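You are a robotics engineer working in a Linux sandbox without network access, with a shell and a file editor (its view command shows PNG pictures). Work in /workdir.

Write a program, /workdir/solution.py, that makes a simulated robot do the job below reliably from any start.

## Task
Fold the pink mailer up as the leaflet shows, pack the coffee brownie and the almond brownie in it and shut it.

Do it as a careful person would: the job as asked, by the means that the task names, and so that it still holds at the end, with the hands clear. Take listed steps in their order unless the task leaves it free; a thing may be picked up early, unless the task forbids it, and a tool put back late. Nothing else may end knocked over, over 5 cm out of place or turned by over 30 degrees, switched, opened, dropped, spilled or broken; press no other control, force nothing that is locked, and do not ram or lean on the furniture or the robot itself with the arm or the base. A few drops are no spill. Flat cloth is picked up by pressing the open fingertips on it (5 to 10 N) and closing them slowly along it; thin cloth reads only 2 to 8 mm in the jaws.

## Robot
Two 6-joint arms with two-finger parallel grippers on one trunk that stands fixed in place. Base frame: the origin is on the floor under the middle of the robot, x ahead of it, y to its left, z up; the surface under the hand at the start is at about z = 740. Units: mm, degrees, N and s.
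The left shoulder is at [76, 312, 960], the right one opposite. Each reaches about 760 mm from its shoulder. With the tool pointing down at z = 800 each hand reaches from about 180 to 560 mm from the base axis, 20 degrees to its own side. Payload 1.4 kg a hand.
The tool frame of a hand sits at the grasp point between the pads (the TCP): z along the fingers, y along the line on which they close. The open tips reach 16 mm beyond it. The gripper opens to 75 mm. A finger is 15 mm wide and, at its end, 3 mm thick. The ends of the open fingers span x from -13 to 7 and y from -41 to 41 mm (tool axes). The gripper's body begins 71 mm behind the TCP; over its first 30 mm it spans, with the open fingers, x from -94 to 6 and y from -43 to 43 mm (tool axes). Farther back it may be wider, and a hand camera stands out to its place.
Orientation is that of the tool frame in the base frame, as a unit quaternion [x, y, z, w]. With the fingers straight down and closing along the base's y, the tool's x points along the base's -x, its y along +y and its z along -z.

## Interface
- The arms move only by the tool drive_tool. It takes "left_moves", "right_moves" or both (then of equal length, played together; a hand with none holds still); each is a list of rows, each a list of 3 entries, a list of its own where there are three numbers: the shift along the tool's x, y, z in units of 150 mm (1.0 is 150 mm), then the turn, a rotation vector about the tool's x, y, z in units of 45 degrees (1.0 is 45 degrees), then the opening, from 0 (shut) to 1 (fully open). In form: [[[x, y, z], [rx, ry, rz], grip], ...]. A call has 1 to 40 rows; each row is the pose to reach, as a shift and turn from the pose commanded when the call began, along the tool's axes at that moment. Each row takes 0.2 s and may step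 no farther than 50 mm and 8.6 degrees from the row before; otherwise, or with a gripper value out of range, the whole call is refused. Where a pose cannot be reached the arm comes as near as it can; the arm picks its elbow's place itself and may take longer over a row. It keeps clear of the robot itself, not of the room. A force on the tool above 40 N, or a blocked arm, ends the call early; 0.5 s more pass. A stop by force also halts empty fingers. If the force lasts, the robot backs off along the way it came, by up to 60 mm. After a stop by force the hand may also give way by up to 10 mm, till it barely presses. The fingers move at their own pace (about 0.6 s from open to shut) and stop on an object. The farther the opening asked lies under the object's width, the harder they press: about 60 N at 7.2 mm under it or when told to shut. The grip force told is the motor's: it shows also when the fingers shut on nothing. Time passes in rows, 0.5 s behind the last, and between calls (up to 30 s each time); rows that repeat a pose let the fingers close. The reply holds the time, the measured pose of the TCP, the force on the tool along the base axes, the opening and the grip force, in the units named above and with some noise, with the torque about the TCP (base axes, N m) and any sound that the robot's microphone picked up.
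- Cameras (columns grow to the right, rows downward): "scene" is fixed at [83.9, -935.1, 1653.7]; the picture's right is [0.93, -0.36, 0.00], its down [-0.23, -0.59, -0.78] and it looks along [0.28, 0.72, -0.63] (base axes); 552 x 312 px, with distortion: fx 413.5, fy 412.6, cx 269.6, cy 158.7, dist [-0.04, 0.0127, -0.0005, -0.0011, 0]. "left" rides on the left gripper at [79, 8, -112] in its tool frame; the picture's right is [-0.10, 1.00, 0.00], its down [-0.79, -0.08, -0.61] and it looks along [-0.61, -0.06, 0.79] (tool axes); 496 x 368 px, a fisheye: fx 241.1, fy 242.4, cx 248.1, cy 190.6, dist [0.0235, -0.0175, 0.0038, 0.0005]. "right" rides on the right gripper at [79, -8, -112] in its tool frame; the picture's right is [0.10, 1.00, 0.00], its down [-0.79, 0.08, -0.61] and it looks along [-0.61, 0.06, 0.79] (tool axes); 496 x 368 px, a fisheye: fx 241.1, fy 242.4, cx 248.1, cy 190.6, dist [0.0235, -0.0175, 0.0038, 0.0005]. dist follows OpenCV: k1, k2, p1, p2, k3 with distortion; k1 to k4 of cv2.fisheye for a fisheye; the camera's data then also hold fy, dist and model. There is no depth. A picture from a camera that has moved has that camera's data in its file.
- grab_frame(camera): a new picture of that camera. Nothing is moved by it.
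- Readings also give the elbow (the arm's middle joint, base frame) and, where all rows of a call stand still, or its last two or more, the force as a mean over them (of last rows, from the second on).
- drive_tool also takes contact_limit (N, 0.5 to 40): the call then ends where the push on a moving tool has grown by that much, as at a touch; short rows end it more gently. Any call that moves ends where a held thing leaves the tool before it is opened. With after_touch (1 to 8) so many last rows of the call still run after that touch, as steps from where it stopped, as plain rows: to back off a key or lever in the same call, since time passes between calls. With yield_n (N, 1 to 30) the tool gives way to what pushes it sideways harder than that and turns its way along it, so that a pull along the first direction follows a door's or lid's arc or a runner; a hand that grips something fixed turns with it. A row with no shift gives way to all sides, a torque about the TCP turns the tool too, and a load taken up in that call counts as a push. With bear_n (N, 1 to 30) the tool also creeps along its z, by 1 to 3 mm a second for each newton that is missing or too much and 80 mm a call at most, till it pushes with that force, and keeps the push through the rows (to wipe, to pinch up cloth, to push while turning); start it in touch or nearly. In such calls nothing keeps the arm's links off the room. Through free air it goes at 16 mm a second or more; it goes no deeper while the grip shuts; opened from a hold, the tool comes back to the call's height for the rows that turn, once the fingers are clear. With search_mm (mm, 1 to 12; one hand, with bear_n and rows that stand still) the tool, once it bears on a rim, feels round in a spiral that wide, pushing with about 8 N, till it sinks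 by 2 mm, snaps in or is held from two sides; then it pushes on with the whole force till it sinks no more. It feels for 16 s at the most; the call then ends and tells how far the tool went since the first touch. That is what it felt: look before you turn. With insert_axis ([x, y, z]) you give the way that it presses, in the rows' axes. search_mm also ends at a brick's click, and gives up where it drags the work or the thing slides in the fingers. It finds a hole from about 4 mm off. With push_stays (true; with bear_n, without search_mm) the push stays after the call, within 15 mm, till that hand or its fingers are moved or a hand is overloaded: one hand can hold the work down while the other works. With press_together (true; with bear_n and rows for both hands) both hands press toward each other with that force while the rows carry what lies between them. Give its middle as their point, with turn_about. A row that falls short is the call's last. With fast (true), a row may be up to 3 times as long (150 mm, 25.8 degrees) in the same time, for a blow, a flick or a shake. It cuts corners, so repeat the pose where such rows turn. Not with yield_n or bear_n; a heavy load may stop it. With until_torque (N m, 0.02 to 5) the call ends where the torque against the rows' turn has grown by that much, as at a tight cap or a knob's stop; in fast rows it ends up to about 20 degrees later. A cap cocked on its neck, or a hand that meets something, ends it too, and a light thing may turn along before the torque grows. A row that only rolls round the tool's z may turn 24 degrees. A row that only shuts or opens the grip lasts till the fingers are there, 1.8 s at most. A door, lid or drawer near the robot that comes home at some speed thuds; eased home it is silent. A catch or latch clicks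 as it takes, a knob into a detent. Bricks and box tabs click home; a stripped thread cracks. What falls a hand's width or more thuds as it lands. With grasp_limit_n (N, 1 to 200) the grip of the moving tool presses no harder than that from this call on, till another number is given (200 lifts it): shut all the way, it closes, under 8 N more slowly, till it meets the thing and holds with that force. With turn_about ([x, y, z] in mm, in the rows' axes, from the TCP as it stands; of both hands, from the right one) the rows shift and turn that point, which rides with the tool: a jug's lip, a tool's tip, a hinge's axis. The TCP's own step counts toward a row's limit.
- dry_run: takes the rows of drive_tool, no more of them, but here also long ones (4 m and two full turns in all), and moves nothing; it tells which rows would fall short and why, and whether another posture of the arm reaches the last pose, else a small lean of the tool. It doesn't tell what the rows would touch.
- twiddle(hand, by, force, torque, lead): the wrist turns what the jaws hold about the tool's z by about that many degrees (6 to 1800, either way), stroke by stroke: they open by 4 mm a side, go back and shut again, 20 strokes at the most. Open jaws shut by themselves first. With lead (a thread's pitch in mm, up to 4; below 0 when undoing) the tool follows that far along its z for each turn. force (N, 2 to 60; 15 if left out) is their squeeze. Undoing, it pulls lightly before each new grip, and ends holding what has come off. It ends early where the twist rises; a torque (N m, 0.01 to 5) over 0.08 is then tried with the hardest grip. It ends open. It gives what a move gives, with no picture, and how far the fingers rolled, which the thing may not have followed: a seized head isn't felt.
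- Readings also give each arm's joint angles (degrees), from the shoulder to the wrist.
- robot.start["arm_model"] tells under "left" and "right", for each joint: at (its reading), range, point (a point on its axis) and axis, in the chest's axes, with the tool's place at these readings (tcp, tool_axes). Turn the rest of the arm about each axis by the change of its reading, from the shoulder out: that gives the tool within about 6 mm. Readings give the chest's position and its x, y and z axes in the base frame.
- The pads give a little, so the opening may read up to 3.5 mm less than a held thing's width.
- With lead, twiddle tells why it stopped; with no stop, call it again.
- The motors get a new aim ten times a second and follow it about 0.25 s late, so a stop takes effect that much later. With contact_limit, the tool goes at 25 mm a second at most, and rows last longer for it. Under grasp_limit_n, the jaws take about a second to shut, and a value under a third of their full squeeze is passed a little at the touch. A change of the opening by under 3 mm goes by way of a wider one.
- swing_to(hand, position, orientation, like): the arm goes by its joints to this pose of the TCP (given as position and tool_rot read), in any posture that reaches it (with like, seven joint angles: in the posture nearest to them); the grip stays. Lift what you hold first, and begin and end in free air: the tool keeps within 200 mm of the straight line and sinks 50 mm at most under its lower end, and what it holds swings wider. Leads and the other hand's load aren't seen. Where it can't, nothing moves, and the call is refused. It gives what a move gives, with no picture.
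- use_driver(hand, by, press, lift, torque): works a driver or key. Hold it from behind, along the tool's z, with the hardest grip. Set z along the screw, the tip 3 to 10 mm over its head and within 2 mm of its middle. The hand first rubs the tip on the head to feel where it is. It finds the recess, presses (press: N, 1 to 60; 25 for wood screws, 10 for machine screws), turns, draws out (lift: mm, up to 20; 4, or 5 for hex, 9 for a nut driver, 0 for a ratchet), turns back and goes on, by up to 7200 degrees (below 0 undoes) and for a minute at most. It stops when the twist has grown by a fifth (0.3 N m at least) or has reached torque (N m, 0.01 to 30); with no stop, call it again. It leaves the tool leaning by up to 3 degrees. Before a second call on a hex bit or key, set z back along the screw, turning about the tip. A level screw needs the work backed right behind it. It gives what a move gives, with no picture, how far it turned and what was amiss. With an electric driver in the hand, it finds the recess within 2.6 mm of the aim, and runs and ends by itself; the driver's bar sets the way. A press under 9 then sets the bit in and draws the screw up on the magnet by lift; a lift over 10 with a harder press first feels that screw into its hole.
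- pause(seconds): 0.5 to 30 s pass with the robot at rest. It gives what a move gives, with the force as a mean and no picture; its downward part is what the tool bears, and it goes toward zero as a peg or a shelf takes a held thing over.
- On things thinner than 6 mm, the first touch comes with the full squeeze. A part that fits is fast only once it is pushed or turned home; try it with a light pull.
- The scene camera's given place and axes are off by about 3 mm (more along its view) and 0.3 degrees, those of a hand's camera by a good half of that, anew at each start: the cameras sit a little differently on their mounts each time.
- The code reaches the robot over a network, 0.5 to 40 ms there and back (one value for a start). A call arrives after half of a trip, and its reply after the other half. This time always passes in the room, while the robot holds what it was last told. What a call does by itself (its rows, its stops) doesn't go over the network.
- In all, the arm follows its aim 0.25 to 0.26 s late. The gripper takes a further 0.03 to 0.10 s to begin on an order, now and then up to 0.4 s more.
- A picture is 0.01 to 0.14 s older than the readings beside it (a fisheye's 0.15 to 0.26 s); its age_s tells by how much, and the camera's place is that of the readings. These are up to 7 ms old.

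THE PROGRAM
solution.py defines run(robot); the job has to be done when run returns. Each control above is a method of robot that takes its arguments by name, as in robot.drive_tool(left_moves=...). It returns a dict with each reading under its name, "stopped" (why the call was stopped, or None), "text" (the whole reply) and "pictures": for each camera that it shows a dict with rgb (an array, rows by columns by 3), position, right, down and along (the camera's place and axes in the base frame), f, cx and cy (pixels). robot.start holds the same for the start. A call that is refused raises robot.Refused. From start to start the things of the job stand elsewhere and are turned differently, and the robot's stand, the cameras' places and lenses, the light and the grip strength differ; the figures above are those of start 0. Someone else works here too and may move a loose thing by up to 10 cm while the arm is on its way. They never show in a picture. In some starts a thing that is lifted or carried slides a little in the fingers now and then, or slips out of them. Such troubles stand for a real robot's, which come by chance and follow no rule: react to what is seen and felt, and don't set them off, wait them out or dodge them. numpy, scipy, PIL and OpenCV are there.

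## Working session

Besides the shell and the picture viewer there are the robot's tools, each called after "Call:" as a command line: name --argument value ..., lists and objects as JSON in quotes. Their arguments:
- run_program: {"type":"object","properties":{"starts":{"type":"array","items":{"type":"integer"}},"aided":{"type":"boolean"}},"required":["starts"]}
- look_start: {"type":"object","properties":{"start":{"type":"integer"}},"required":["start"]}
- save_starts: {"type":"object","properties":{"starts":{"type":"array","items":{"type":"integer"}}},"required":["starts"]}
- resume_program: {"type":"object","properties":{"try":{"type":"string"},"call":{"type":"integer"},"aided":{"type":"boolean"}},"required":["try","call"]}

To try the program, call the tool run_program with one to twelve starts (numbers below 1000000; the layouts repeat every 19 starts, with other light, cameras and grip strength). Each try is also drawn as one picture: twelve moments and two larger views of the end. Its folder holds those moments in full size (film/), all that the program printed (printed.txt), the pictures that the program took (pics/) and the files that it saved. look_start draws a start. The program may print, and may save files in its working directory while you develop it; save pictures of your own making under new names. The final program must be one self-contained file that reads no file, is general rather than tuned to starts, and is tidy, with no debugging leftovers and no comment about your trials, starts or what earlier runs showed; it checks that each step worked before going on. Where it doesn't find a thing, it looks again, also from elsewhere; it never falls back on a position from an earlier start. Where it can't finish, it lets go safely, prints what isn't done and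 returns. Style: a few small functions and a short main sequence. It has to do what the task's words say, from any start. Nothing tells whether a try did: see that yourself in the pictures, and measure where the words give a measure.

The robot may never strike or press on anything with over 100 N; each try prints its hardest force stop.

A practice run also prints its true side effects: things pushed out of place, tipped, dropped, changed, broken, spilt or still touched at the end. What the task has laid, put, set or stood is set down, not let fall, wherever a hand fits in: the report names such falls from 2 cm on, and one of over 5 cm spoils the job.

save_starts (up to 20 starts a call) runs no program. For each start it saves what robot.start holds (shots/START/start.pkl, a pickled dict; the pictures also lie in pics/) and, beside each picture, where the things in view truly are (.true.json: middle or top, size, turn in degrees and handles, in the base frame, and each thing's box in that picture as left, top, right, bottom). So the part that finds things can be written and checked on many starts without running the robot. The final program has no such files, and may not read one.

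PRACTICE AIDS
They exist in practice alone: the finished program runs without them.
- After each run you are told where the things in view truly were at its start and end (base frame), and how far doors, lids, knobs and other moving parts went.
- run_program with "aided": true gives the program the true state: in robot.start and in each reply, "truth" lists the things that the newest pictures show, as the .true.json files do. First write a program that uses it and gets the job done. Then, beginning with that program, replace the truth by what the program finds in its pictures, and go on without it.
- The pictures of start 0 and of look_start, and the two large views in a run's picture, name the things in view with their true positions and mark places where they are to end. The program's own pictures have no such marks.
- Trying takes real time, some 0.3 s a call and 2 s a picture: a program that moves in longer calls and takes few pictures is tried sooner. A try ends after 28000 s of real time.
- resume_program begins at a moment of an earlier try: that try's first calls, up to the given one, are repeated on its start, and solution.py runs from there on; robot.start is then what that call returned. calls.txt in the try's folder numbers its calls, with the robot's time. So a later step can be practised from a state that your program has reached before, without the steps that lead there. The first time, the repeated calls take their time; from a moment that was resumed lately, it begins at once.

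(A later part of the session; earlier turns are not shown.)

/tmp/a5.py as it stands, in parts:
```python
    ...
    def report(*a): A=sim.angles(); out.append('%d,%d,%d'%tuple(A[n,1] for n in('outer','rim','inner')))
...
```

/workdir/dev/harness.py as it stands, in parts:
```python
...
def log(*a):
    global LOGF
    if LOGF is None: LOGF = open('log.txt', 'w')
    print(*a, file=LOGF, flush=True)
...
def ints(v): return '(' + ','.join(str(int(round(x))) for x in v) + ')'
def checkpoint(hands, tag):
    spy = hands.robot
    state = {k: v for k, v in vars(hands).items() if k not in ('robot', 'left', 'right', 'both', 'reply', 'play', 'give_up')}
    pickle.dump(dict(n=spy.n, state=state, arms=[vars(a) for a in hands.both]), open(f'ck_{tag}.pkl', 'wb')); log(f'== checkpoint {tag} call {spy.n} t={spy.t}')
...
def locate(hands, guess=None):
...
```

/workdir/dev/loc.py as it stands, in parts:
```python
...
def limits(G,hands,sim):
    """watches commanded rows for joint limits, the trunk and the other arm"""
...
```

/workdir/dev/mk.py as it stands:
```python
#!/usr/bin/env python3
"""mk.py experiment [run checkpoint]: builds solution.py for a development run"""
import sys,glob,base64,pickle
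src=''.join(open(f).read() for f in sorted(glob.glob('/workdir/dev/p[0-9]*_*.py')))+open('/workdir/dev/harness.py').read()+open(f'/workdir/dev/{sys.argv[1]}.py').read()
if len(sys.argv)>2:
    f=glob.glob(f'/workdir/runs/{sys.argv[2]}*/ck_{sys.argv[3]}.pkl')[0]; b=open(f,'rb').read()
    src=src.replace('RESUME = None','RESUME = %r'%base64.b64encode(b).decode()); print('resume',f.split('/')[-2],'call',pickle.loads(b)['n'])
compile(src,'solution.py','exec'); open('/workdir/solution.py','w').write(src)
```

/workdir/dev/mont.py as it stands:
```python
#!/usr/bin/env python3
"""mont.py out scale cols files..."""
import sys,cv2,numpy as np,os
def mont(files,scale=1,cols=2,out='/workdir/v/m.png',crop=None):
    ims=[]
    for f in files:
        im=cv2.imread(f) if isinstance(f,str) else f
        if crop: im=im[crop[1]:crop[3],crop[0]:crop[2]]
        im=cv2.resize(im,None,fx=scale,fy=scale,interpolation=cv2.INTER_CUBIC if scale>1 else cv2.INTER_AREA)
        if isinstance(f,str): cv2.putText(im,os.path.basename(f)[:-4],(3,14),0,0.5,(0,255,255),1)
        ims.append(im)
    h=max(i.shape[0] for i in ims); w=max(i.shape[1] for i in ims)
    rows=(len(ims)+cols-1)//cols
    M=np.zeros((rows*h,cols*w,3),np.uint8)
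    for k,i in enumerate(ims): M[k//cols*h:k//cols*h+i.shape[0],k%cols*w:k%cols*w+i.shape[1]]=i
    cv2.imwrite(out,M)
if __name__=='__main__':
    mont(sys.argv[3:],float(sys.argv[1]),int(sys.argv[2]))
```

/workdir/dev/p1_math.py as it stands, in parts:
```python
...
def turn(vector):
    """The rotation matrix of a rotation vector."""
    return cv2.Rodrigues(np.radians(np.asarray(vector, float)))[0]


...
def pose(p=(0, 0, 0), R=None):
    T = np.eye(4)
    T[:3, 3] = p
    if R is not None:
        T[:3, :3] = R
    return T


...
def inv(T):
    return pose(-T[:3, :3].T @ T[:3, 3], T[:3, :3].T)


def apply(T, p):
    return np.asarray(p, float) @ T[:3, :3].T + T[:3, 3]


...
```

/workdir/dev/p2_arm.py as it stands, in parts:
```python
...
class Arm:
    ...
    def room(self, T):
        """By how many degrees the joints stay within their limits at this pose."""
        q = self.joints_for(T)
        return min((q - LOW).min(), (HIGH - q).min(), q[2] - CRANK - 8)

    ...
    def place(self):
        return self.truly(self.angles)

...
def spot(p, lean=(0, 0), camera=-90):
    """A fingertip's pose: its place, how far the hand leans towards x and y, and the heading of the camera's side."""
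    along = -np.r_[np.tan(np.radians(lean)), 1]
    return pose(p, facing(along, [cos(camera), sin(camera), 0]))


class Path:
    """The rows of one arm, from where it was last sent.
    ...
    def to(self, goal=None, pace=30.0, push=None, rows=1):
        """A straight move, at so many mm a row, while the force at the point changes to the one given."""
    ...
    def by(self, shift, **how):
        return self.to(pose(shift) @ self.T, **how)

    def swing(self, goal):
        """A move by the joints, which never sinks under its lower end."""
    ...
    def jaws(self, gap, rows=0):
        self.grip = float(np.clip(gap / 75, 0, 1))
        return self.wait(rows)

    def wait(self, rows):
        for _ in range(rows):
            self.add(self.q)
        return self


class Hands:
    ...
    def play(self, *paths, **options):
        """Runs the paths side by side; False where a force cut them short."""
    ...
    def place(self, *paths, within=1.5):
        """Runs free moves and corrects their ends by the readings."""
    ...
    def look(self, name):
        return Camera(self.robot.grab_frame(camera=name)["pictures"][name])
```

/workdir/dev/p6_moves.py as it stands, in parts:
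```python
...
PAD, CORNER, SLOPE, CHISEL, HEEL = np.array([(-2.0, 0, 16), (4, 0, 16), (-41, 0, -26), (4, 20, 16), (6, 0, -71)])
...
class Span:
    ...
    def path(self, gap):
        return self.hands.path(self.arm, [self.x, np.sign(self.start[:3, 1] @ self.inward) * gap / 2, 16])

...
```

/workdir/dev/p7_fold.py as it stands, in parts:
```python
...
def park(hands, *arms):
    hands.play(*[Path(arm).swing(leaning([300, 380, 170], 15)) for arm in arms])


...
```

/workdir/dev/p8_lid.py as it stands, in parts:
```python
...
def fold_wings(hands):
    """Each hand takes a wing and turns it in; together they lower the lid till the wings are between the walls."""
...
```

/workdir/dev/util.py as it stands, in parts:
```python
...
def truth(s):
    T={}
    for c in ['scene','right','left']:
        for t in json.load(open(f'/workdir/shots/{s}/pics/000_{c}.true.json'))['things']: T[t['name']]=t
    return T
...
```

```bash
cd /workdir/dev; cat sim.py loc.py util.py pics.py; ls /workdir/runs | tail -5; cat /workdir/runs/040*/log.txt | cut -c1-220
```

```text
"""My own small physics model of the arms and the card, from measured values. Offers the robot's calls."""
import os,sys,pickle,copy
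os.environ['MUJOCO_GL']='disable'
sys.path.insert(0,'/workdir/dev')
import mujoco
from util import *
K=load('p1_math','p2_arm','p3_cam','p4_model'); globals().update({k:K[k] for k in 'Arm pose inv apply turn turn_of PANELS folded X Y Z Rotation SHOULDER UPPER FORE CRANK WRIST WRIST_IN_TOOL FRICTION LOW HIGH sin cos unit heading nudge'.split()})
KP=np.array([80,80,80,10,10,10.]); KD=np.array([5,5,5,1.5,1.5,1.5])
NAME={'floor':'pink mailer','front':'front wall','back':'back wall','lid':'lid','tuck':'tuck flap'}
for s,w in((1,'right'),(-1,'left')):
    for k,n in{'front ear':'front ear','back ear':'back ear','wing':'lid wing','outer':'outer wall','rim':'wall top','inner':'inner wall'}.items(): NAME[k,s]=w+' '+n
def tag(n): return n if isinstance(n,str) else ('R' if n[1]>0 else 'L')+n[0].replace(' ','_')
CREASE=dict(front=4.5,back=4.5,lid=4.1,tuck=3.9,wing=2.65,outer=2.9,rim=2.9,inner=1.5); CREASE['front ear']=CREASE['back ear']=1.44
HINGES=[n for n in PANELS if n!='floor']
def f(v,k=1e-3): return ' '.join(f'{x*k:.6g}' for x in np.ravel(v))
def quat(R): return f(np.roll(Rotation.from_matrix(R).as_quat(),1),1)
def xml(mu,mucard):
    meshes=[]
    def mesh(name,V): meshes.append(f'<mesh name="{name}" vertex="{f(V)}"/>'); return f'type="mesh" mesh="{name}"'
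    def panel(n,origin):
        parent,point,axis,outline=PANELS[n]; o=np.array(outline,float); p=np.r_[point,0] if parent else np.zeros(3)
        if n[0]=='inner': o=o[abs(o[:,0])<231]; o[:,0]=np.clip(o[:,0],-229.3,229.3)
        if 'ear' in n[0]: o[:,1]=np.sign(o[:,1])*np.maximum(abs(o[:,1]),65.3)
        lo,hi=o.min(0),o.max(0)
        if n in('floor','front','back','lid') or n[0] in('outer','rim'): g=f'type="box" pos="{f(np.r_[(lo+hi)/2,0]-p)}" size="{f(np.r_[(hi-lo)/2,1.5])}"'
        else: g=mesh(tag(n),[np.r_[q,z]-p for q in o for z in(-1.5,1.5)])
        more=''
        def block(name,a,b,extra=''): a,b=np.array(a,float),np.array(b,float); return f'<geom name="{name}" class="card" type="box" pos="{f(np.r_[(a+b)/2,0]-p)}" size="{f(np.r_[abs(b-a)/2,1.5])}" {extra}/>'
        if n=='floor':
            g=f'type="box" size="{f([90,61.5,1.5])}"'
            more=''.join(block(f'floor{k}{i}',(k*u0,v0),(k*u1,v1)) for k in(1,-1) for i,(u0,u1,v0,v1) in enumerate([(95.2,98.3,-61.5,61.5),(90,95.2,-61.5,-46),(90,95.2,-20,20),(90,95.2,46,61.5)]))
        if n[0]=='inner': more=''.join(block(f'{tag(n)}tab{k}',(n[1]*222,k*22),(n[1]*232.2,k*43)) for k in(1,-1))
        j=f'<joint name="{tag(n)}" axis="{f(axis,1)}" stiffness="{0.72*CREASE[n if isinstance(n,str) else n[0]]*180/np.pi/1000}" frictionloss="{0.72*CREASE[n if isinstance(n,str) else n[0]]*9/1000}" solreffriction="0.004 1" solimpfriction="0.999 0.9999 0.001" damping="0.004" armature="2e-5" range="-178 178" limited="true"/>' if parent else '<joint type="free" name="floor"/>'
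        return f'<body name="{tag(n)}" pos="{f(p-origin)}">{j}<geom name="{tag(n)}" class="card" {g}/>'+more+''.join(panel(c,p) for c in PANELS if PANELS[c][0]==n)+'</body>'
    def ring(z,s):
        lo=np.interp(-z,[-16,0,20,38,71],[-8,-18,-35,-53,-90]); t=np.interp(-z,[-16,0,20,40,60,71],[3,5,11.5,21,32,32])
        return [(x,s*y,z) for x in(4,lo) for y in(0,t)]
    def arm(a,s):
        J=lambda i,ax: f'<joint name="{a}{i}" axis="{ax}" damping="{KD[i]}" armature="{0.04 if i<3 else 0.005}" frictionloss="{np.radians(FRICTION[i])*KP[i]}" solreffriction="0.004 1" solimpfriction="0.999 0.9999 0.001"/>'
        fingers=''.join(f'<body name="{a}f{k}" gravcomp="1"><joint name="{a}f{k}" type="slide" axis="0 {k} 0" armature="0.6" damping="120" range="0 0.0375" limited="true"/>'+''.join(f'<geom name="{a}_finger{"+" if k>0 else "-"}{i}" class="hand" mass="0.02" {mesh(f"{a}f{k}{i}",ring(z0,k)+ring(z1,k))}/>' for i,(z0,z1) in enumerate([(16,0),(0,-20),(-20,-38),(-38,-71)]))+'</body>' for k in(1,-1))
        Rt=np.diag([-1.,1,-1]); e=FORE*np.array([-sin(CRANK),0,cos(CRANK)])
        return f'''<body name="{a}0" pos="{f([60,-300*s,960])}" gravcomp="1">{J(0,f"0 0 {s}")}<geom class="ghost" size="0.03" mass="0.5"/>
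<body pos="{f([SHOULDER,0,0])}" gravcomp="1">{J(1,"0 1 0")}<geom name="{a}_upper" class="hand" type="capsule" size="0.034" fromto="0 0 0.02 0 0 {UPPER/1000}" mass="1.2"/>
<body pos="{f([0,0,UPPER])}" gravcomp="1">{J(2,"0 1 0")}<geom name="{a}_fore" class="hand" type="capsule" size="0.03" fromto="-0.06 0 0 {f(e)}" mass="1"/>
<body pos="{f(e)}" gravcomp="1">{J(3,"0 1 0")}<geom name="{a}_wrist" class="hand" type="capsule" size="0.034" fromto="{f([0,0,WRIST])} {f([-70,0,WRIST])}" mass="0.4"/>
<body pos="{f([0,0,WRIST])}" quat="{quat(turn(Y*180)@turn(X*90*s))}" gravcomp="1">{J(4,f"{-s} 0 0")}<geom class="ghost" size="0.03" mass="0.3"/>
<body gravcomp="1">{J(5,f"0 0 {-s}")}<geom class="ghost" size="0.03" mass="0.1"/>
<body name="{a}tool" pos="{f(-Rt@WRIST_IN_TOOL)}" quat="{quat(Rt)}" gravcomp="1">
<geom name="{a}_body" class="hand" type="box" pos="-0.044 0 -0.086" size="0.05 0.043 0.015" mass="0.3"/>
<geom name="{a}_motor" class="hand" type="cylinder" pos="-0.044 0 -0.135" size="0.031 0.035" mass="0.3"/>
<geom name="{a}_cam" class="hand" type="box" pos="0.08 0 -0.118" size="0.016 0.018 0.016" mass="0.03"/>
<geom name="{a}_bracket" class="hand" type="box" pos="0.03 0 -0.121" size="0.04 0.01 0.006" mass="0.01"/>{fingers}</body></body></body></body></body></body></body>'''
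    world=panel('floor',np.zeros(3))+arm('l',-1)+arm('r',1)+''.join(f'<body name="b{i}" pos="0.4 {y} 0.75"><joint type="free" name="b{i}"/><geom name="brownie{i}" class="card" type="box" size="0.0525 0.02 0.01" mass="0.06" friction="0.5"/></body>' for i,y in enumerate((.6,-.6)))
    act=''.join(f'<position joint="{a}{i}" kp="{KP[i]}"/>' for a in'lr' for i in range(6))+''.join(f'<position joint="{a}f1" kp="33000" forcerange="-120 120" forcelimited="true"/>' for a in'lr')
    eq=''.join(f'<joint joint1="{a}f1" joint2="{a}f-1" solref="0.004 1" solimp="0.99 0.999 0.001"/>' for a in'lr')
    ex=''
    return f'''<mujoco><compiler angle="degree"/><option timestep="0.002" integrator="implicitfast" cone="elliptic" impratio="5" iterations="40" tolerance="1e-7" noslip_iterations="2"/>
<default><geom solref="0.004 1" solimp="0.99 0.999 0.0005"/>
<default class="card"><geom density="165" friction="{mucard}" contype="1" conaffinity="15"/></default>
<default class="hand"><geom friction="{mu}" contype="2" conaffinity="9"/></default><default class="ghost"><geom contype="0" conaffinity="0" group="3"/></default></default>
<asset>{"".join(meshes)}</asset><worldbody><geom name="table" type="plane" size="2 2 1" pos="0 0 0.74" friction="0.35" contype="8" conaffinity="3"/>
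<geom name="trunk" type="box" pos="0.01 0 0.82" size="0.15 0.445 0.035" contype="8" conaffinity="3"/>{world}</worldbody><contact>{ex}</contact><equality>{eq}</equality><actuator>{act}</actuator></mujoco>'''.replace('name="l_','contype="4" conaffinity="11" name="l_')
BASE=start(17)
class Sim:
    class Refused(Exception): pass
    def __init__(s,box=(410,0,-90),angles={},seed=0,noise=0.0,mu=0.7,mucard=0.4,stiff=1.0):
        s.args=dict(seed=seed,noise=noise,mu=mu,mucard=mucard,stiff=stiff); s.m=m=mujoco.MjModel.from_xml_string(xml(mu,mucard)); s.d=d=mujoco.MjData(m); r=np.random.default_rng(seed)
        adr=lambda n: m.joint(n).qposadr[0]
        s.h=np.array([adr(tag(n)) for n in HINGES]); s.j={a:np.array([adr(f'{a[0]}{i}') for i in range(6)]) for a in('left','right')}; s.g={a:adr(a[0]+'f1') for a in s.j}
        for n in HINGES: m.joint(tag(n)).stiffness[0]*=stiff
        s.off={a:r.normal(0,0.13*noise,6) for a in s.j}
        for a in s.j:
            for i in range(6): m.joint(f'{a[0]}{i}').frictionloss[0]*=1+0.2*noise*r.uniform(-1,1)
        st={k:v for k,v in BASE.items() if k!='pictures'}; st['chest position']=[0,0,960]; st['chest axes']=np.eye(3).tolist()
        s.kin={a:Arm(st,a) for a in s.j}; s.target={a:s.kin[a].angles.copy() for a in s.j}; s.command={a:s.kin[a].reading for a in s.j}; s.grip={a:1. for a in s.j}; s.jaw={a:1. for a in s.j}; s.limit={a:60 for a in s.j}
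        for a in s.j: d.qpos[s.j[a]]=np.radians(s.target[a]+s.off[a]); d.qpos[s.g[a]]=d.qpos[adr(a[0]+'f-1')]=0.0375
        s.locked={1:False,-1:False}; s.set(box,angles); s.film=[]; s.touch={}; s.start=dict(st); s.run(0.3); s.start.update(s.reply()); s.start['truth']=s.truth()
    def set(s,box=None,angles=None):
        if box is not None: s.d.qpos[:7]=[box[0]/1e3,box[1]/1e3,.7415,cos(box[2]/2),0,0,sin(box[2]/2)]
        if angles is not None:
            a=np.array([angles.get(n,angles.get(n[0],0)) for n in HINGES],float); s.d.qpos[s.h]=np.radians(a); s.m.qpos_spring[s.h]=np.radians(np.maximum(0,a-8.5+8*np.cos(np.radians(a))*[n=='back' for n in HINGES])*(a>5))
            for n in('front','back'):
                if angles.get(n,0)>48: s.m.qpos_spring[s.h[HINGES.index(n)]]=np.radians(65+2*(n=='back'))
            for k in(1,-1):
                if all(angles.get((n,k),angles.get(n,0))>75 for n in('outer','rim','inner')): s.lock(k)
        s.d.qvel[:]=0; mujoco.mj_forward(s.m,s.d)
    def lock(s,k):
        s.locked[k]=True
        for n in('outer','rim','inner'): j=s.m.joint(tag((n,k))); j.stiffness[0]=5; s.m.qpos_spring[j.qposadr[0]]=np.radians(dict(outer=90,rim=80,inner=100)[n]); j.damping[0]=0.03
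    def angles(s): return dict(zip(HINGES,np.degrees(s.d.qpos[s.h])))
    def box(s): return pose(s.d.qpos[:3]*1e3,s.d.xmat[s.m.body('floor').id].reshape(3,3))
    def save(s): return pickle.dumps(dict(args=s.args,qpos=s.d.qpos,spring=s.m.qpos_spring,time=s.d.time,**{k:getattr(s,k) for k in'target command grip jaw limit locked'.split()}))
    @staticmethod
    def load(b,**args):
        c=pickle.loads(b); s=Sim(**{**c.pop('args'),**args}); s.d.qpos[:]=c.pop('qpos'); s.m.qpos_spring[:]=c.pop('spring'); s.d.time=c.pop('time'); s.d.qvel[:]=0; vars(s).update(c)
        for k in(1,-1):
            if s.locked[k]: s.lock(k)
        mujoco.mj_forward(s.m,s.d); s.start.update(s.reply()); return s
    def contacts(s):
        out={}; F=np.zeros(6); total={'l':np.zeros(3),'r':np.zeros(3)}; B=inv(s.box())
        for i,c in enumerate(s.d.contact):
            a,b=s.m.geom(c.geom1).name,s.m.geom(c.geom2).name; mujoco.mj_contactForce(s.m,s.d,i,F); w=c.frame.reshape(3,3).T@F[:3]
            for n,k in((a,-1),(b,1)):
                if n[1]=='_': total[n[0]]+=k*w
            a,b=[('floor' if x.startswith('floor') else x) for x in(a,b)]
            if F[0]>0.01 and('table' not in(a,b) or '_' in(a[1],b[1])):
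                key=tuple(sorted((a,b),key=lambda n:(n[1]!='_',n))); e=out.setdefault(key,[0,np.zeros(3)]); e[0]+=F[0]; e[1]+=F[0]*apply(B,c.pos*1e3)
        return {k:(v[0],v[1]/v[0]) for k,v in out.items()},total
    def said(s,least=0.15): return ' '.join(f"{a}>{b}:{F:.1f}@{p[0]:.0f},{p[1]:.0f},{p[2]:.0f}" for(a,b),(F,p) in s.contacts()[0].items() if F>least)
    def run(s,seconds,goal=None,watch=None):
        n=int(round(seconds/0.02)); first=dict(s.target); m,d=s.m,s.d; free=np.array([not(h[0] in('outer','rim','inner') and s.locked[h[1]]) for h in HINGES])
        for i in range(1,n+1):
            for k,a in enumerate(s.j):
                if goal and a in goal: s.target[a]=first[a]+(goal[a]-first[a])*i/n
                d.ctrl[6*k:6*k+6]=np.radians(s.target[a]+s.off[a]); s.jaw[a]+=np.clip(s.grip[a]-s.jaw[a],-.033,.033); d.ctrl[12+k]=s.jaw[a]*0.0375-(0.002 if s.jaw[a]<=0 else 0); m.actuator_forcerange[12+k]=[-2*s.limit[a],120]
            mujoco.mj_step(m,d,10)
            t=np.degrees(d.qpos[s.h]); r=np.degrees(m.qpos_spring[s.h]); r2=np.maximum(r,np.where(t>27,.575*(t-27),t-27)); r2=np.minimum(r2,np.where(t>-27,t+27,.575*(t+27))); m.qpos_spring[s.h[free]]=np.radians(r2[free])
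            if i%5==0:
                A=s.angles()
                for k in(1,-1):
                    if not s.locked[k] and A['outer',k]>60:
                        p=apply(folded(('inner',k),A),[k*230.4,0,0])
                        if abs(p[0]*k-91.7)<2.2 and A['rim',k]>78: s.lock(k); free=np.array([not(h[0] in('outer','rim','inner') and s.locked[h[1]]) for h in HINGES]); s.sound='click'
                C,total=s.contacts()
                for key,(F,p) in C.items(): s.touch[key]=max(s.touch.get(key,0),F)
                if watch and max(np.linalg.norm(total[a[0]]) for a in watch)>40: return 'stopped: the force on the tool passed its limit at 40 N'
    def reply(s,stopped=None):
        r=dict(t=round(s.d.time,1),stopped=stopped,text='heard: click, click' if getattr(s,'sound',None) else ''); s.sound=None; total=s.contacts()[1]
        for k,a in enumerate(s.j):
            T=s.kin[a].forward(np.degrees(s.d.qpos[s.j[a]])-s.off[a]); r[a+'_position']=T[:3,3].tolist(); r[a+'_tool_rot']=Rotation.from_matrix(T[:3,:3]).as_quat().tolist()
            r[a+'_finger_gap']=s.d.qpos[s.g[a]]*2e3; r[a+'_contact_force']=total[a[0]].tolist(); r[a+'_grasp_force']=max(0,-s.d.actuator_force[12+k]/2)
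        return r
    def drive_tool(s,left_moves=None,right_moves=None,grasp_limit_n=None,**o):
        moves={a:v for a,v in(('left',left_moves),('right',right_moves)) if v}; first=dict(s.command); stopped=None; far=False
        for a in moves:
            if grasp_limit_n: s.limit[a]=min(60,grasp_limit_n)
        for i in range(len(next(iter(moves.values())))):
            goal={}
            for a in moves:
                p,w,s.grip[a]=moves[a][i]; s.command[a]=first[a]@pose(np.array(p)*150,turn(np.array(w)*45)); goal[a]=np.clip(s.kin[a].inverse(s.command[a]),LOW-3,HIGH+3)
            stopped=s.run(0.2,goal,moves)
            if s.every and i%s.every==0: s.snap()
            if stopped:
                for a in s.j: s.target[a]=np.degrees(s.d.qpos[s.j[a]])-s.off[a]; s.command[a]=s.kin[a].forward(s.target[a])
                break
        s.run(0.4); return s.reply(stopped)
    every=0
    def swing_to(s,hand,position,orientation):
        s.command[hand]=pose(position,Rotation.from_quat(orientation).as_matrix()); s.run(0.4,{hand:s.kin[hand].inverse(s.command[hand])}); return s.reply()
    def pause(s,seconds): s.run(seconds); return s.reply()
    def truth(s):
        B=s.box(); A=s.angles(); out=[dict(name='pink mailer',centre=B[:3,3].round().tolist(),yaw=round(heading(B[:3,0]),1),tilt=round(np.degrees(np.arccos(min(1,B[2,2])))))]
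        for n in HINGES:
            T=B@folded(n,A); o=np.array(PANELS[n][3]); out.append(dict(name='pink mailer '+NAME[n],now=A[n],centre=apply(T,np.r_[(o.min(0)+o.max(0))/2,0]).tolist(),pivot=apply(T,np.r_[PANELS[n][1],0]).tolist(),axis=(T[:3,:3]@PANELS[n][2]).tolist()))
        for i,n in enumerate(('coffee brownie','almond brownie')):
            b=s.d.body(f'b{i}'); out.append(dict(name=n,centre=(b.xpos*1e3).tolist(),yaw=heading(b.xmat.reshape(3,3)[:,0]),tilt=np.degrees(np.arccos(min(1,b.xmat[8])))))
        return out
    def grab_frame(s,camera): r=s.reply(); r['truth']=s.truth(); r['pictures']={camera:dict(rgb=np.zeros((2,2,3),np.uint8),f=1,cx=0,cy=0,right=X,down=Y,along=Z,position=[0,0,0])}; return r
    def snap(s,label=''): s.film.append((label,s.d.qpos.copy()))
    def render(s,qpos=None,eye=(500,-420,380),at=(0,0,45),size=(330,250),span=430,frame=None):
        d=mujoco.MjData(s.m); d.qpos[:]=s.d.qpos if qpos is None else qpos; mujoco.mj_kinematics(s.m,d)
        B=frame if frame is not None else pose(d.qpos[:3]*1e3,turn(Z*heading(d.xmat[s.m.body('floor').id].reshape(3,3)[:,0]))); e,a=apply(B,eye),apply(B,at); z=unit(a-e); x=unit(np.cross(z,Z)); y=np.cross(z,x); w,h=size
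        u,v=np.meshgrid(np.arange(w)-w/2,np.arange(h)-h/2); V=z*(np.linalg.norm(a-e)*w/span)+u[...,None]*x+v[...,None]*y; V=(V/np.linalg.norm(V,axis=2,keepdims=True)).reshape(-1,3)
        g=np.zeros(len(V),np.int32); D=np.zeros(len(V)); N=np.zeros(len(V)*3); groups=s.m.geom_group.copy()
        for i in range(s.m.ngeom):
            if s.m.geom(i).name.endswith(('trunk','upper','fore')): s.m.geom_group[i]=3
        mujoco.mj_multiRay(s.m,d,e/1e3,V.ravel(),np.array([1,1,1,0,0,0],np.uint8),1,-1,g,D,N,len(V),10); s.m.geom_group[:]=groups
        def colour(n): return (215,225,230) if n=='table' else (120,190,120) if n[:2]=='l_' else (220,150,100) if n[:2]=='r_' else (90,200,240) if 'ear' in n or 'wing' in n else (80,110,150) if 'brownie' in n else (230,150,230) if 'inner' in n or 'tuck' in n else (170,150,250)
        C=np.array([colour(s.m.geom(i).name+'  ') if s.m.geom(i).name!='table' else (215,225,230) for i in range(s.m.ngeom)]+[(255,255,255)],float)
        im=(C[g]*(0.6+0.4*abs(N.reshape(-1,3)@unit(B[:3,:3]@[.45,-.25,.85])))[:,None]).reshape(h,w,3); g=g.reshape(h,w); im[1:][g[1:]!=g[:-1]]*=.55; im[:,1:][g[:,1:]!=g[:,:-1]]*=.55
        return im.astype(np.uint8)
    def sheet(s,frames=None,cols=4,out='/workdir/v/m.png',**view):
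        ims=[]
        for label,q in frames or s.film: im=s.render(q,**view); cv2.putText(im,label[:40],(3,13),0,0.45,(0,0,0),1); ims.append(im)
        mont(ims,1,cols,out)
"""helpers to run solution pieces on my own model"""
import sys,glob,time; sys.path.insert(0,'/workdir/dev')
from sim import *
def program():
    G={}; exec(compile(''.join(open(f).read() for f in sorted(glob.glob('/workdir/dev/p[0-9]*_*.py')))+open('/workdir/dev/harness.py').read(),'prog','exec'),G); G['STEP']=False; return G
def setup(sim,G=None,quiet=False,park=True):
    G=G or program(); G['log']=(lambda *a:None) if quiet else print; hands=G['begin'](sim); hands.box=pose(np.r_[sim.box()[:2,3],741.5],turn(Z*heading(sim.box()[:3,0])))
    def report(hands,tag,cam=None):
        sim.snap(tag)
        if quiet: return
        hands.robot.note(dict(truth=sim.truth())); B=inv(hands.box)
        print(f'{tag}:',short(sim.angles()),*[f'| {a.name[0]} off{(B[:3,:3]@(apply(a.place,a.point)-apply(a.aim,a.point))).round().astype(int)} g{a.gap:.0f}' for a in hands.both if a.place[2,3]<860 and a.push[2]>-17],'||',' '.join(w for w in sim.said().split() if not(w[1]=='_' and '>floor' in w)))
    G['report']=report; G['checkpoint']=lambda *a: None
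    if park: hands.place(*[G['Path'](a).jaws(0).swing(G['spot']([330,380,170])) for a in hands.both],within=9)
    return G,hands
import multiprocessing as mp
def short(A,least=3):
    return ' '.join(f'{tag(n).replace("_ear","E").replace("front","F").replace("back","B")}={A[n]:.0f}' for n in HINGES if abs(A[n])>least)
def limits(G,hands,sim):
    """watches commanded rows for joint limits, the trunk and the other arm"""
    worst=sim.worst=dict(limit=99,told=999,trunk=999); row=G['Arm'].row
    def watched(a,q,*r):
        T=row(a,q,*r); a.told=a.inverse(T); a.k=getattr(a,'k',0)+1
        worst['limit']=min(worst['limit'],(q-LOW).min(),(HIGH-q).min(),q[2]-21)
        if a.k%3==0:
            A=a.balls(a.told,a.grip*75)[7:]; worst['trunk']=min(worst['trunk'],(np.linalg.norm(np.maximum(0,abs(A[:,:3]-[10,0,820])-[150,445,35]),axis=1)-A[:,3]).min())
        a.trail=getattr(a,'trail',[])+[(a.told,a.grip)]
        return T
    G['Arm'].row=watched; play=G['Hands'].play
    def played(h,*p,**o):
        for a in h.both: a.trail=[(getattr(a,'told',a.q),a.grip)]
        r=play(h,*p,**o); n=max(len(a.trail) for a in h.both)
        for i in list(range(1,n,2))+[n-1]: worst['told']=min(worst['told'],G['clearance'](*[a.balls(a.trail[min(i,len(a.trail)-1)][0],a.trail[min(i,len(a.trail)-1)][1]*75) for a in h.both]))
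        if not r: sim.stops=getattr(sim,'stops',0)+1
        return r
    G['Hands'].play=played
MU=[0.7,0.45]
def world(seed,box,angles,noise=1.0,code='',quiet=True):
    r=np.random.default_rng(seed+1000); k=noise if seed else 0
    A={n:(lambda a:a+(r.normal(0,1.5)*k if 5<abs(a)<88 else 0))(angles.get(n,angles.get(n[0],0))) for n in HINGES}
    sim=Sim(np.array(box)+k*r.normal(0,[5,5,1.5]),A,seed,k,mu=MU[0]+0.15*k*r.uniform(-1,1),mucard=MU[1]+0.25*MU[1]*k*r.uniform(-1,1),stiff=1+0.1*k*r.uniform(-1,1))
    G=program(); exec(code,G); G,hands=setup(sim,G,quiet); limits(G,hands,sim)
    def locate(h,guess=None):
        h.box=pose(np.r_[sim.box()[:2,3]+k*r.normal(0,1.2,2),741.5],turn(Z*(heading(sim.box()[:3,0])+k*r.normal(0,.4))))
        h.angles={n:a+k*r.normal(0,1.5) for n,a in sim.angles().items()}
    G['locate']=locate; locate(hands); sim.touch={}; sim.t0=sim.d.time; sim.b0=sim.box(); G['sim']=sim
    return sim,G,hands
def summary(sim,hide=()):
    T={}
    for(a,b),F in sim.touch.items():
        if a[1]=='_' and F>1: k=a.rstrip('+-0123')+'>'+b; T[k]=max(T.get(k,0),F)
    D=inv(sim.b0)@sim.box()
    return f"{short(sim.angles())} | moved {D[0,3]:.0f},{D[1,3]:.0f},{heading(D[:3,0]):.0f} {'LOCK'*sum(sim.locked.values())} {'STOP'*getattr(sim,'stops',0)} t{sim.d.time-sim.t0:.0f} "+' '.join(f'{k}{v:.0f}' for k,v in sim.worst.items() if v<dict(limit=1,told=25,trunk=35)[k])+' | '+' '.join(f'{k}:{F:.0f}' for k,F in T.items() if k not in hide)
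def _one(a):
    seed,box,angles,noise,code,hide=a; sim,G,hands=world(seed,box,angles,noise,code)
    try: G['step'](hands)
    except G['NotDone'] as e: return f'{seed}: NOTDONE {e} '+summary(sim,hide)
    return f'{seed}: '+getattr(sim,'note','')+summary(sim,hide)
def trials(code,box,angles,seeds=range(6),noise=1.0,hide=()):
    with mp.Pool(2) as p:
        for line in p.imap(_one,[(s,box,angles,noise,code,hide) for s in seeds]): print(line[:260])
def show(code,box,angles,seed=0,noise=1.0,**view):
    sim,G,hands=world(seed,box,angles,noise,code,quiet=False); G['STEP']=True
    try: G['step'](hands)
    except G['NotDone'] as e: print('NOTDONE',e)
    print(summary(sim)); sim.sheet(**view); return sim
def trace(sim,every=2,least=0.3,skip=()):
    """prints contacts as they change"""
    run=sim.run; st=dict(n=0,last=None)
    def traced(seconds,*a,**k):
        r=run(seconds,*a,**k); st['n']+=1; C={k:v for k,v in sim.contacts()[0].items() if v[0]>least and not any(k[0].startswith(x) for x in skip)}; keys=frozenset((a.rstrip('0123'),b) for a,b in C)
        if keys!=st['last'] or(keys and st['n']%every==0): print(f'  t{sim.d.time-sim.t0:.1f}',short(sim.angles()),'|',' '.join(f"{a}>{b}:{F:.1f}@{p[0]:.0f},{p[1]:.0f},{p[2]:.0f}" for(a,b),(F,p) in C.items()))
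        st['last']=keys; return r
    sim.run=traced
import sys,json,pickle,glob,os
sys.path.insert(0,'/workdir/dev')
import numpy as np, cv2
np.set_printoptions(precision=1,suppress=True,linewidth=200)
def load(*names):
    g={}
    exec('\n'.join(open(f'/workdir/dev/{n}.py').read() for n in names),g)
    return g
def picture(path):
    d=json.load(open(path[:-4]+'.json')); d['rgb']=cv2.imread(path)[:,:,::-1].copy(); return d
def truth(s):
    T={}
    for c in ['scene','right','left']:
        for t in json.load(open(f'/workdir/shots/{s}/pics/000_{c}.true.json'))['things']: T[t['name']]=t
    return T
def start(s): return pickle.load(open(f'/workdir/shots/{s}/start.pkl','rb'))
from mont import mont
#!/usr/bin/env python3
"""pics.py run scale cols n1 n2 ... [crop=l,t,r,b]: montage of the program's pictures by call number"""
import sys; sys.path.insert(0,'/workdir/dev')
from util import *
S=pickle.load(open(glob.glob(f'/workdir/runs/{sys.argv[1]}*/shots.pkl')[0],'rb')); crop=None; ims=[]
for a in sys.argv[4:]:
    if a.startswith('crop='): crop=list(map(int,a[5:].split(',')))
for a in sys.argv[4:]:
    if a.isdigit():
        s=min(S,key=lambda s:abs(s['n']-int(a))); im=s['pic']['rgb'][:,:,::-1].copy()
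        if crop and s['cam']=='scene': im=im[crop[1]:crop[3],crop[0]:crop[2]].copy()
        cv2.putText(im,str(s['n']),(3,12),0,0.4,(0,255,255),1); ims.append(im)
mont(ims,float(sys.argv[2]),int(sys.argv[3]))
037_start17
038_start17
039_start17
040_start17
041_start17
  located 444.4 -4.3 -91.1 F=85 Lfe=90 Liw=90 Low=90 Lwt=90 Lid=-11 Rfe=90 Riw=94 Row=90 Rwt=85 box=444,-4,-91,0
#268 gripped: Llw=21 Lid=-7 RLw=22 box=439,-5,-91,5 | l tip(-108,79,124) off(1,-1,-5) F(-1,0,1) g2/25N | r tip(109,80,129) off(-2,0,0) F(0,0,0) g2/25N
#270 lowered: Llw=89 Lid=40 RLw=94 box=443,-4,-88,0 | l tip(-89,2,93) off(-3,-7,-6) F(1,6,-2) g3/26N | r tip(85,6,100) off(-1,-3,1) F(0,4,-2) g2/25N
== checkpoint wings call 270 t=539.2
#272 left the wing: B=89 RLw=87 box=443,-3,-88,1 | l tip(-92,1,93) off(-6,-7,-5) F(1,7,-3) g2/25N | r tip(221,-69,132) off(2,7,2) F(0,-2,1) g30/0N
#276 on tuck: box=442,-3,-88,1 | l tip(-92,1,93) off(-6,-8,-6) F(1,7,-3) g2/25N
#278 left the wing: Llw=86 Lid=38 box=438,-3,-90,1 | l tip(-223,-75,128) off(-4,-1,-2) F(2,1,-1) g30/0N
#284 held: box=432,-5,-92,0 | l tip(-98,-18,61) off(-4,-4,-3) F(1,1,-20) g62/0N
#286 20: Llw=88 Lid=44 Tk=2 | l tip(-97,-18,61) off(-3,-4,-3) F(1,1,-20) g62/0N
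#288 40: Lid=49 Tk=4 | l tip(-97,-18,61) off(-3,-4,-3) F(1,1,-20) g63/0N
#290 60:  | l tip(-97,-18,61) off(-3,-5,-3) F(1,1,-20) g63/1N
#292 80: Llw=92 Lid=68 Tk=2 | l tip(-97,-18,61) off(-3,-4,-3) F(1,1,-20) g62/0N | r tip(-3,-22,128) off(-1,5,4) F(0,3,-3) g71/1N
#294 95: Lid=66 | l tip(-97,-18,61) off(-3,-4,-3) F(1,1,-20) g62/0N | r tip(-3,-2,124) off(-2,19,9) F(0,1,-2) g66/0N
#296 110: Lid=60 | l tip(-97,-18,61) off(-3,-4,-3) F(1,1,-20) g62/0N | r tip(-5,11,123) off(-5,26,15) F(0,1,-3) g60/0N
#298 112 145: Lid=63 | l tip(-97,-18,61) off(-3,-4,-3) F(1,1,-20) g62/0N | r tip(-4,8,115) off(-6,25,17) F(0,1,-4) g49/0N
#300 112 150: B=91 Lid=72 RLw=89 | l tip(-97,-18,61) off(-3,-4,-3) F(1,1,-20) g62/0N | r tip(-4,-4,99) off(-3,18,11) F(0,0,-4) g48/0N
#302 111 155: Llw=89 Lid=80 | l tip(-98,-17,61) off(-4,-3,-3) F(1,1,-20) g62/0N | r tip(-3,-7,89) off(-3,17,10) F(0,-1,-4) g46/0N
#304 110 159: Lid=86 | r tip(-3,-9,80) off(-3,17,10) F(0,-1,-4) g46/0N
#306 163: Riw=96 | r tip(-2,-45,78) off(0,0,-6) F(0,-1,-1) g62/0N
#308 168:  | r tip(0,-51,75) off(0,1,-4) F(0,0,-2) g75/0N
#310 174: Lid=88 | r tip(1,-53,70) off(0,-1,-1) F(0,0,-3) g75/0N
#312 180: Tk=4 | r tip(1,-52,69) off(0,0,8) F(-1,1,-7) g75/0N
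#314 pressed: Tk=6 | r tip(1,-53,68) off(0,0,6) F(-1,1,-10) g75/0N
#316 lid free: Tk=1 | l tip(-96,-18,61) off(-2,-4,-3) F(0,1,-20) g62/0N | r tip(-4,-48,129) off(-5,5,7) F(0,0,-2) g75/0N
  located 431.6 -4.5 -91.1 Lid=84 box=432,-5,-91,0
== checkpoint shut call 319 t=591.1
wall 152 sim 591.1
```

View /workdir/v/all_scene.png

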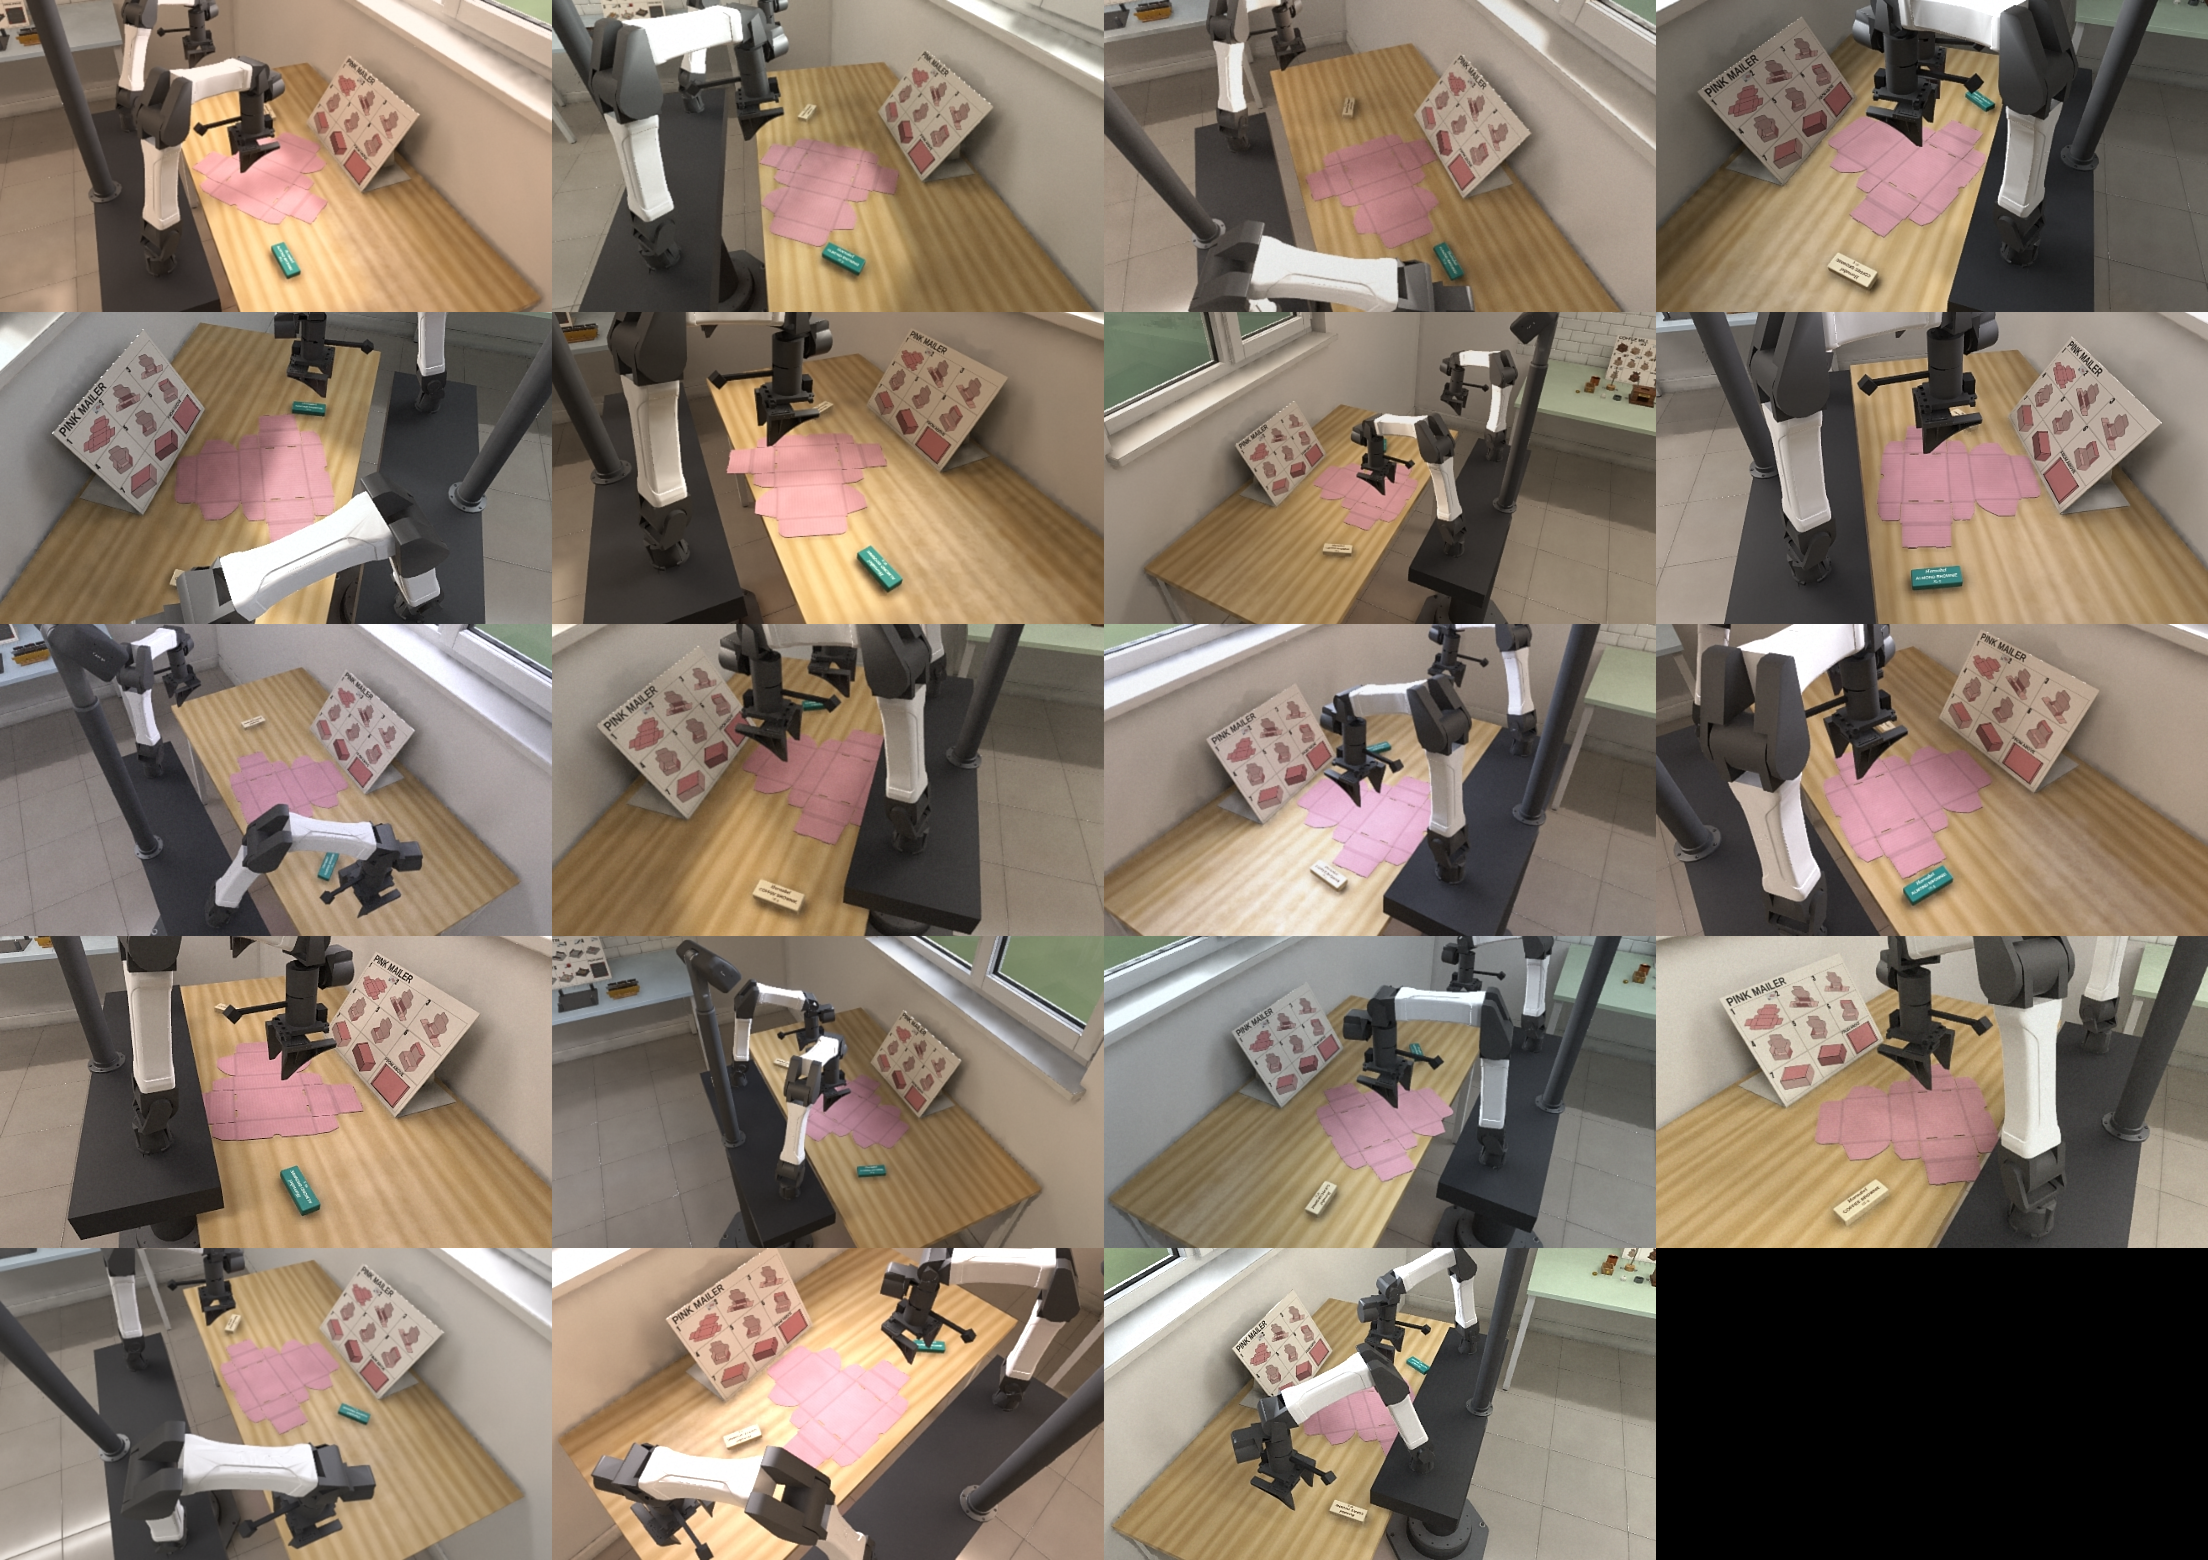

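```bash
cd /workdir
python3 - <<'E'
import sys; sys.path.insert(0,'/workdir/dev')
from util import *
print(truth(17)['coffee brownie'])
for s in range(19):
    T=truth(s); m=T['pink mailer']; out=f"{s:2d} m {m['centre'][0]:.0f},{m['centre'][1]:.0f},{m['yaw']:.0f}"
    for n,sy in(('coffee brownie',300),('almond brownie',-300)):
        b=T.get(n)
        if b: c=b.get('centre') or b.get('top'); out+=f" | {n[:3]} {c[0]:.0f},{c[1]:.0f},{b['yaw']:.0f} rho{np.hypot(c[0]-60,c[1]-sy):.0f}"
        else: out+=f' | {n[:3]} -'
    l=[v for k,v in T.items() if 'leaflet' in k]
    if l: c=l[0].get('centre') or l[0].get('top'); out+=f" | leaf {c[0]:.0f},{c[1]:.0f},{l[0].get('yaw',0):.0f}"
    print(out)
E
```

```text
{'name': 'coffee brownie', 'centre': [540.0, 257.0, 750.0], 'size': [105.0, 40.0, 20.0], 'yaw': 69.0, 'tilt': 0, 'foot_top_z': [740.0, 760.0], 'box': [103, 188, 157, 215]}
 0 m 400,2,-54 | cof 579,377,87 rho525 | alm 368,-315,-88 rho308
 1 m 492,25,150 | cof 476,356,-124 rho420 | alm 454,-319,-42 rho394
 2 m 471,151,-177 | cof 480,472,-114 rho454 | alm 557,-247,-86 rho500
 3 m 332,41,-109 | cof 382,381,-10 rho332 | alm 248,-312,-37 rho188
 4 m 408,-47,-69 | cof 520,332,-178 rho461 | alm 397,-311,-173 rho337
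 5 m 449,18,162 | cof 590,251,-153 rho532 | alm 445,-410,100 rho400
 6 m 459,5,-90 | cof 455,380,-159 rho403 | alm 607,-328,-67 rho548
 7 m 331,7,-101 | cof 500,230,-65 rho446 | alm 292,-304,-6 rho232
 8 m 425,100,-96 | cof 547,496,-178 rho525 | alm 453,-261,38 rho395
 9 m 249,32,-97 | cof 300,433,175 rho274 | alm 431,-300,26 rho371
10 m 333,102,-88 | cof 358,381,171 rho309 | alm 562,-213,58 rho509
11 m 362,-17,-96 | cof 528,272,90 rho469 | alm 318,-287,-1 rho258
12 m 337,-119,-9 | cof 323,410,-45 rho285 | alm 318,-401,97 rho277
13 m 454,100,-154 | cof 322,466,129 rho310 | alm 392,-272,-20 rho333
14 m 475,228,143 | cof 444,541,91 rho453 | alm 480,-241,124 rho424
15 m 359,0,-55 | cof 364,326,-106 rho305 | alm 550,-306,-7 rho490
16 m 463,158,-84 | cof 456,499,53 rho443 | alm 698,-103,130 rho668
17 m 384,-31,-90 | cof 540,257,69 rho482 | alm 364,-406,-140 rho322
18 m 282,-2,-55 | cof 220,457,1 rho224 | alm 238,-272,-27 rho180
```

```bash
cd /workdir/dev; git -C /workdir status >/dev/null 2>&1 || echo nogit; mv p8_lid.py p9_lid.py; cat > p8_pack.py <<'E'
# ---------------------------------------------------------------- the brownies

def grasp_of(arm, brownie):
    """The better of the two upright grasps across a brownie, and how far it stays within the joints' limits."""
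    path = Path(arm, brownie, PAD)
    grasps = [spot([0, 0, 10], camera=camera) for camera in (0, 180)]
    rooms = [min(arm.room(path.frame @ pose(Z * up) @ grasp @ path.tool) for up in (0, 80)) for grasp in grasps]
    return grasps[np.argmax(rooms)], max(rooms)


def pick(hands, arm, brownie):
    grasp, _ = grasp_of(arm, brownie)
    hands.place(Path(arm, brownie, PAD).jaws(75).swing(pose(Z * 90) @ grasp).to(pose(Z * 30) @ grasp, pace=20), within=2.5)
    hands.place(Path(arm, brownie, PAD).to(grasp, pace=6))
    hands.play(Path(arm, brownie, PAD).jaws(0, 6), grasp_limit_n=20)
    report(hands, 'gripped', 'scene')
    hands.play(Path(arm, brownie, PAD).by(Z * 28, pace=10).wait(1))
    report(hands, 'lifted', 'scene')
    return arm.gap > 30


def put(hands, arm, v):
    down = spot([0, v, 11], camera=0)
    hands.play(hands.path(arm, PAD).swing(pose([230, -20 - v, 28]) @ down).to(pose([165, -20 - v, 85]) @ down, pace=22))
    hands.place(hands.path(arm, PAD).to(pose([0, -v / 3, 85]) @ down, pace=25).to(pose(Z * 22) @ down, pace=14), within=2.5)
    report(hands, 'in box', 'scene')
    hands.play(hands.path(arm, PAD).to(down, push=-Z * 2, pace=4).wait(2))
    report(hands, 'down', 'scene')
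    hands.play(hands.path(arm, PAD).jaws(45, 4).to(push=[0, 0, 0]).by(Z * 25, pace=8).by([0, -v / 2, 70], pace=18))
    report(hands, 'out', 'scene')
E
cat > e23.py <<'E'
STEP = True
def brownie(hands, name):
    hands.look('scene'); t = hands.robot.truth[name + ' brownie']; c = t.get('centre') or t['top']
    log(name, {k: t[k] for k in t if k not in ('name', 'box', 'size')}, 'in box', ints(apply(inv(hands.box), c)))
    return pose([c[0], c[1], 740], turn(Z * t['yaw']))
def experiment(hands):
    L, R = hands.both
    for arm, name, v in ((R, 'almond', 25), (L, 'coffee', -22)):
        locate(hands); b = brownie(hands, name); log(grasp_of(arm, b)[1])
        if not pick(hands, arm, b): return
        put(hands, arm, v); park(hands, arm); locate(hands); brownie(hands, name)
    checkpoint(hands, 'packed')
    fold_wings(hands); checkpoint(hands, 'wings')
E
cd ..; python3 dev/mk.py e23 036 box
```

```text
nogit
resume 036_start17 call 261
```

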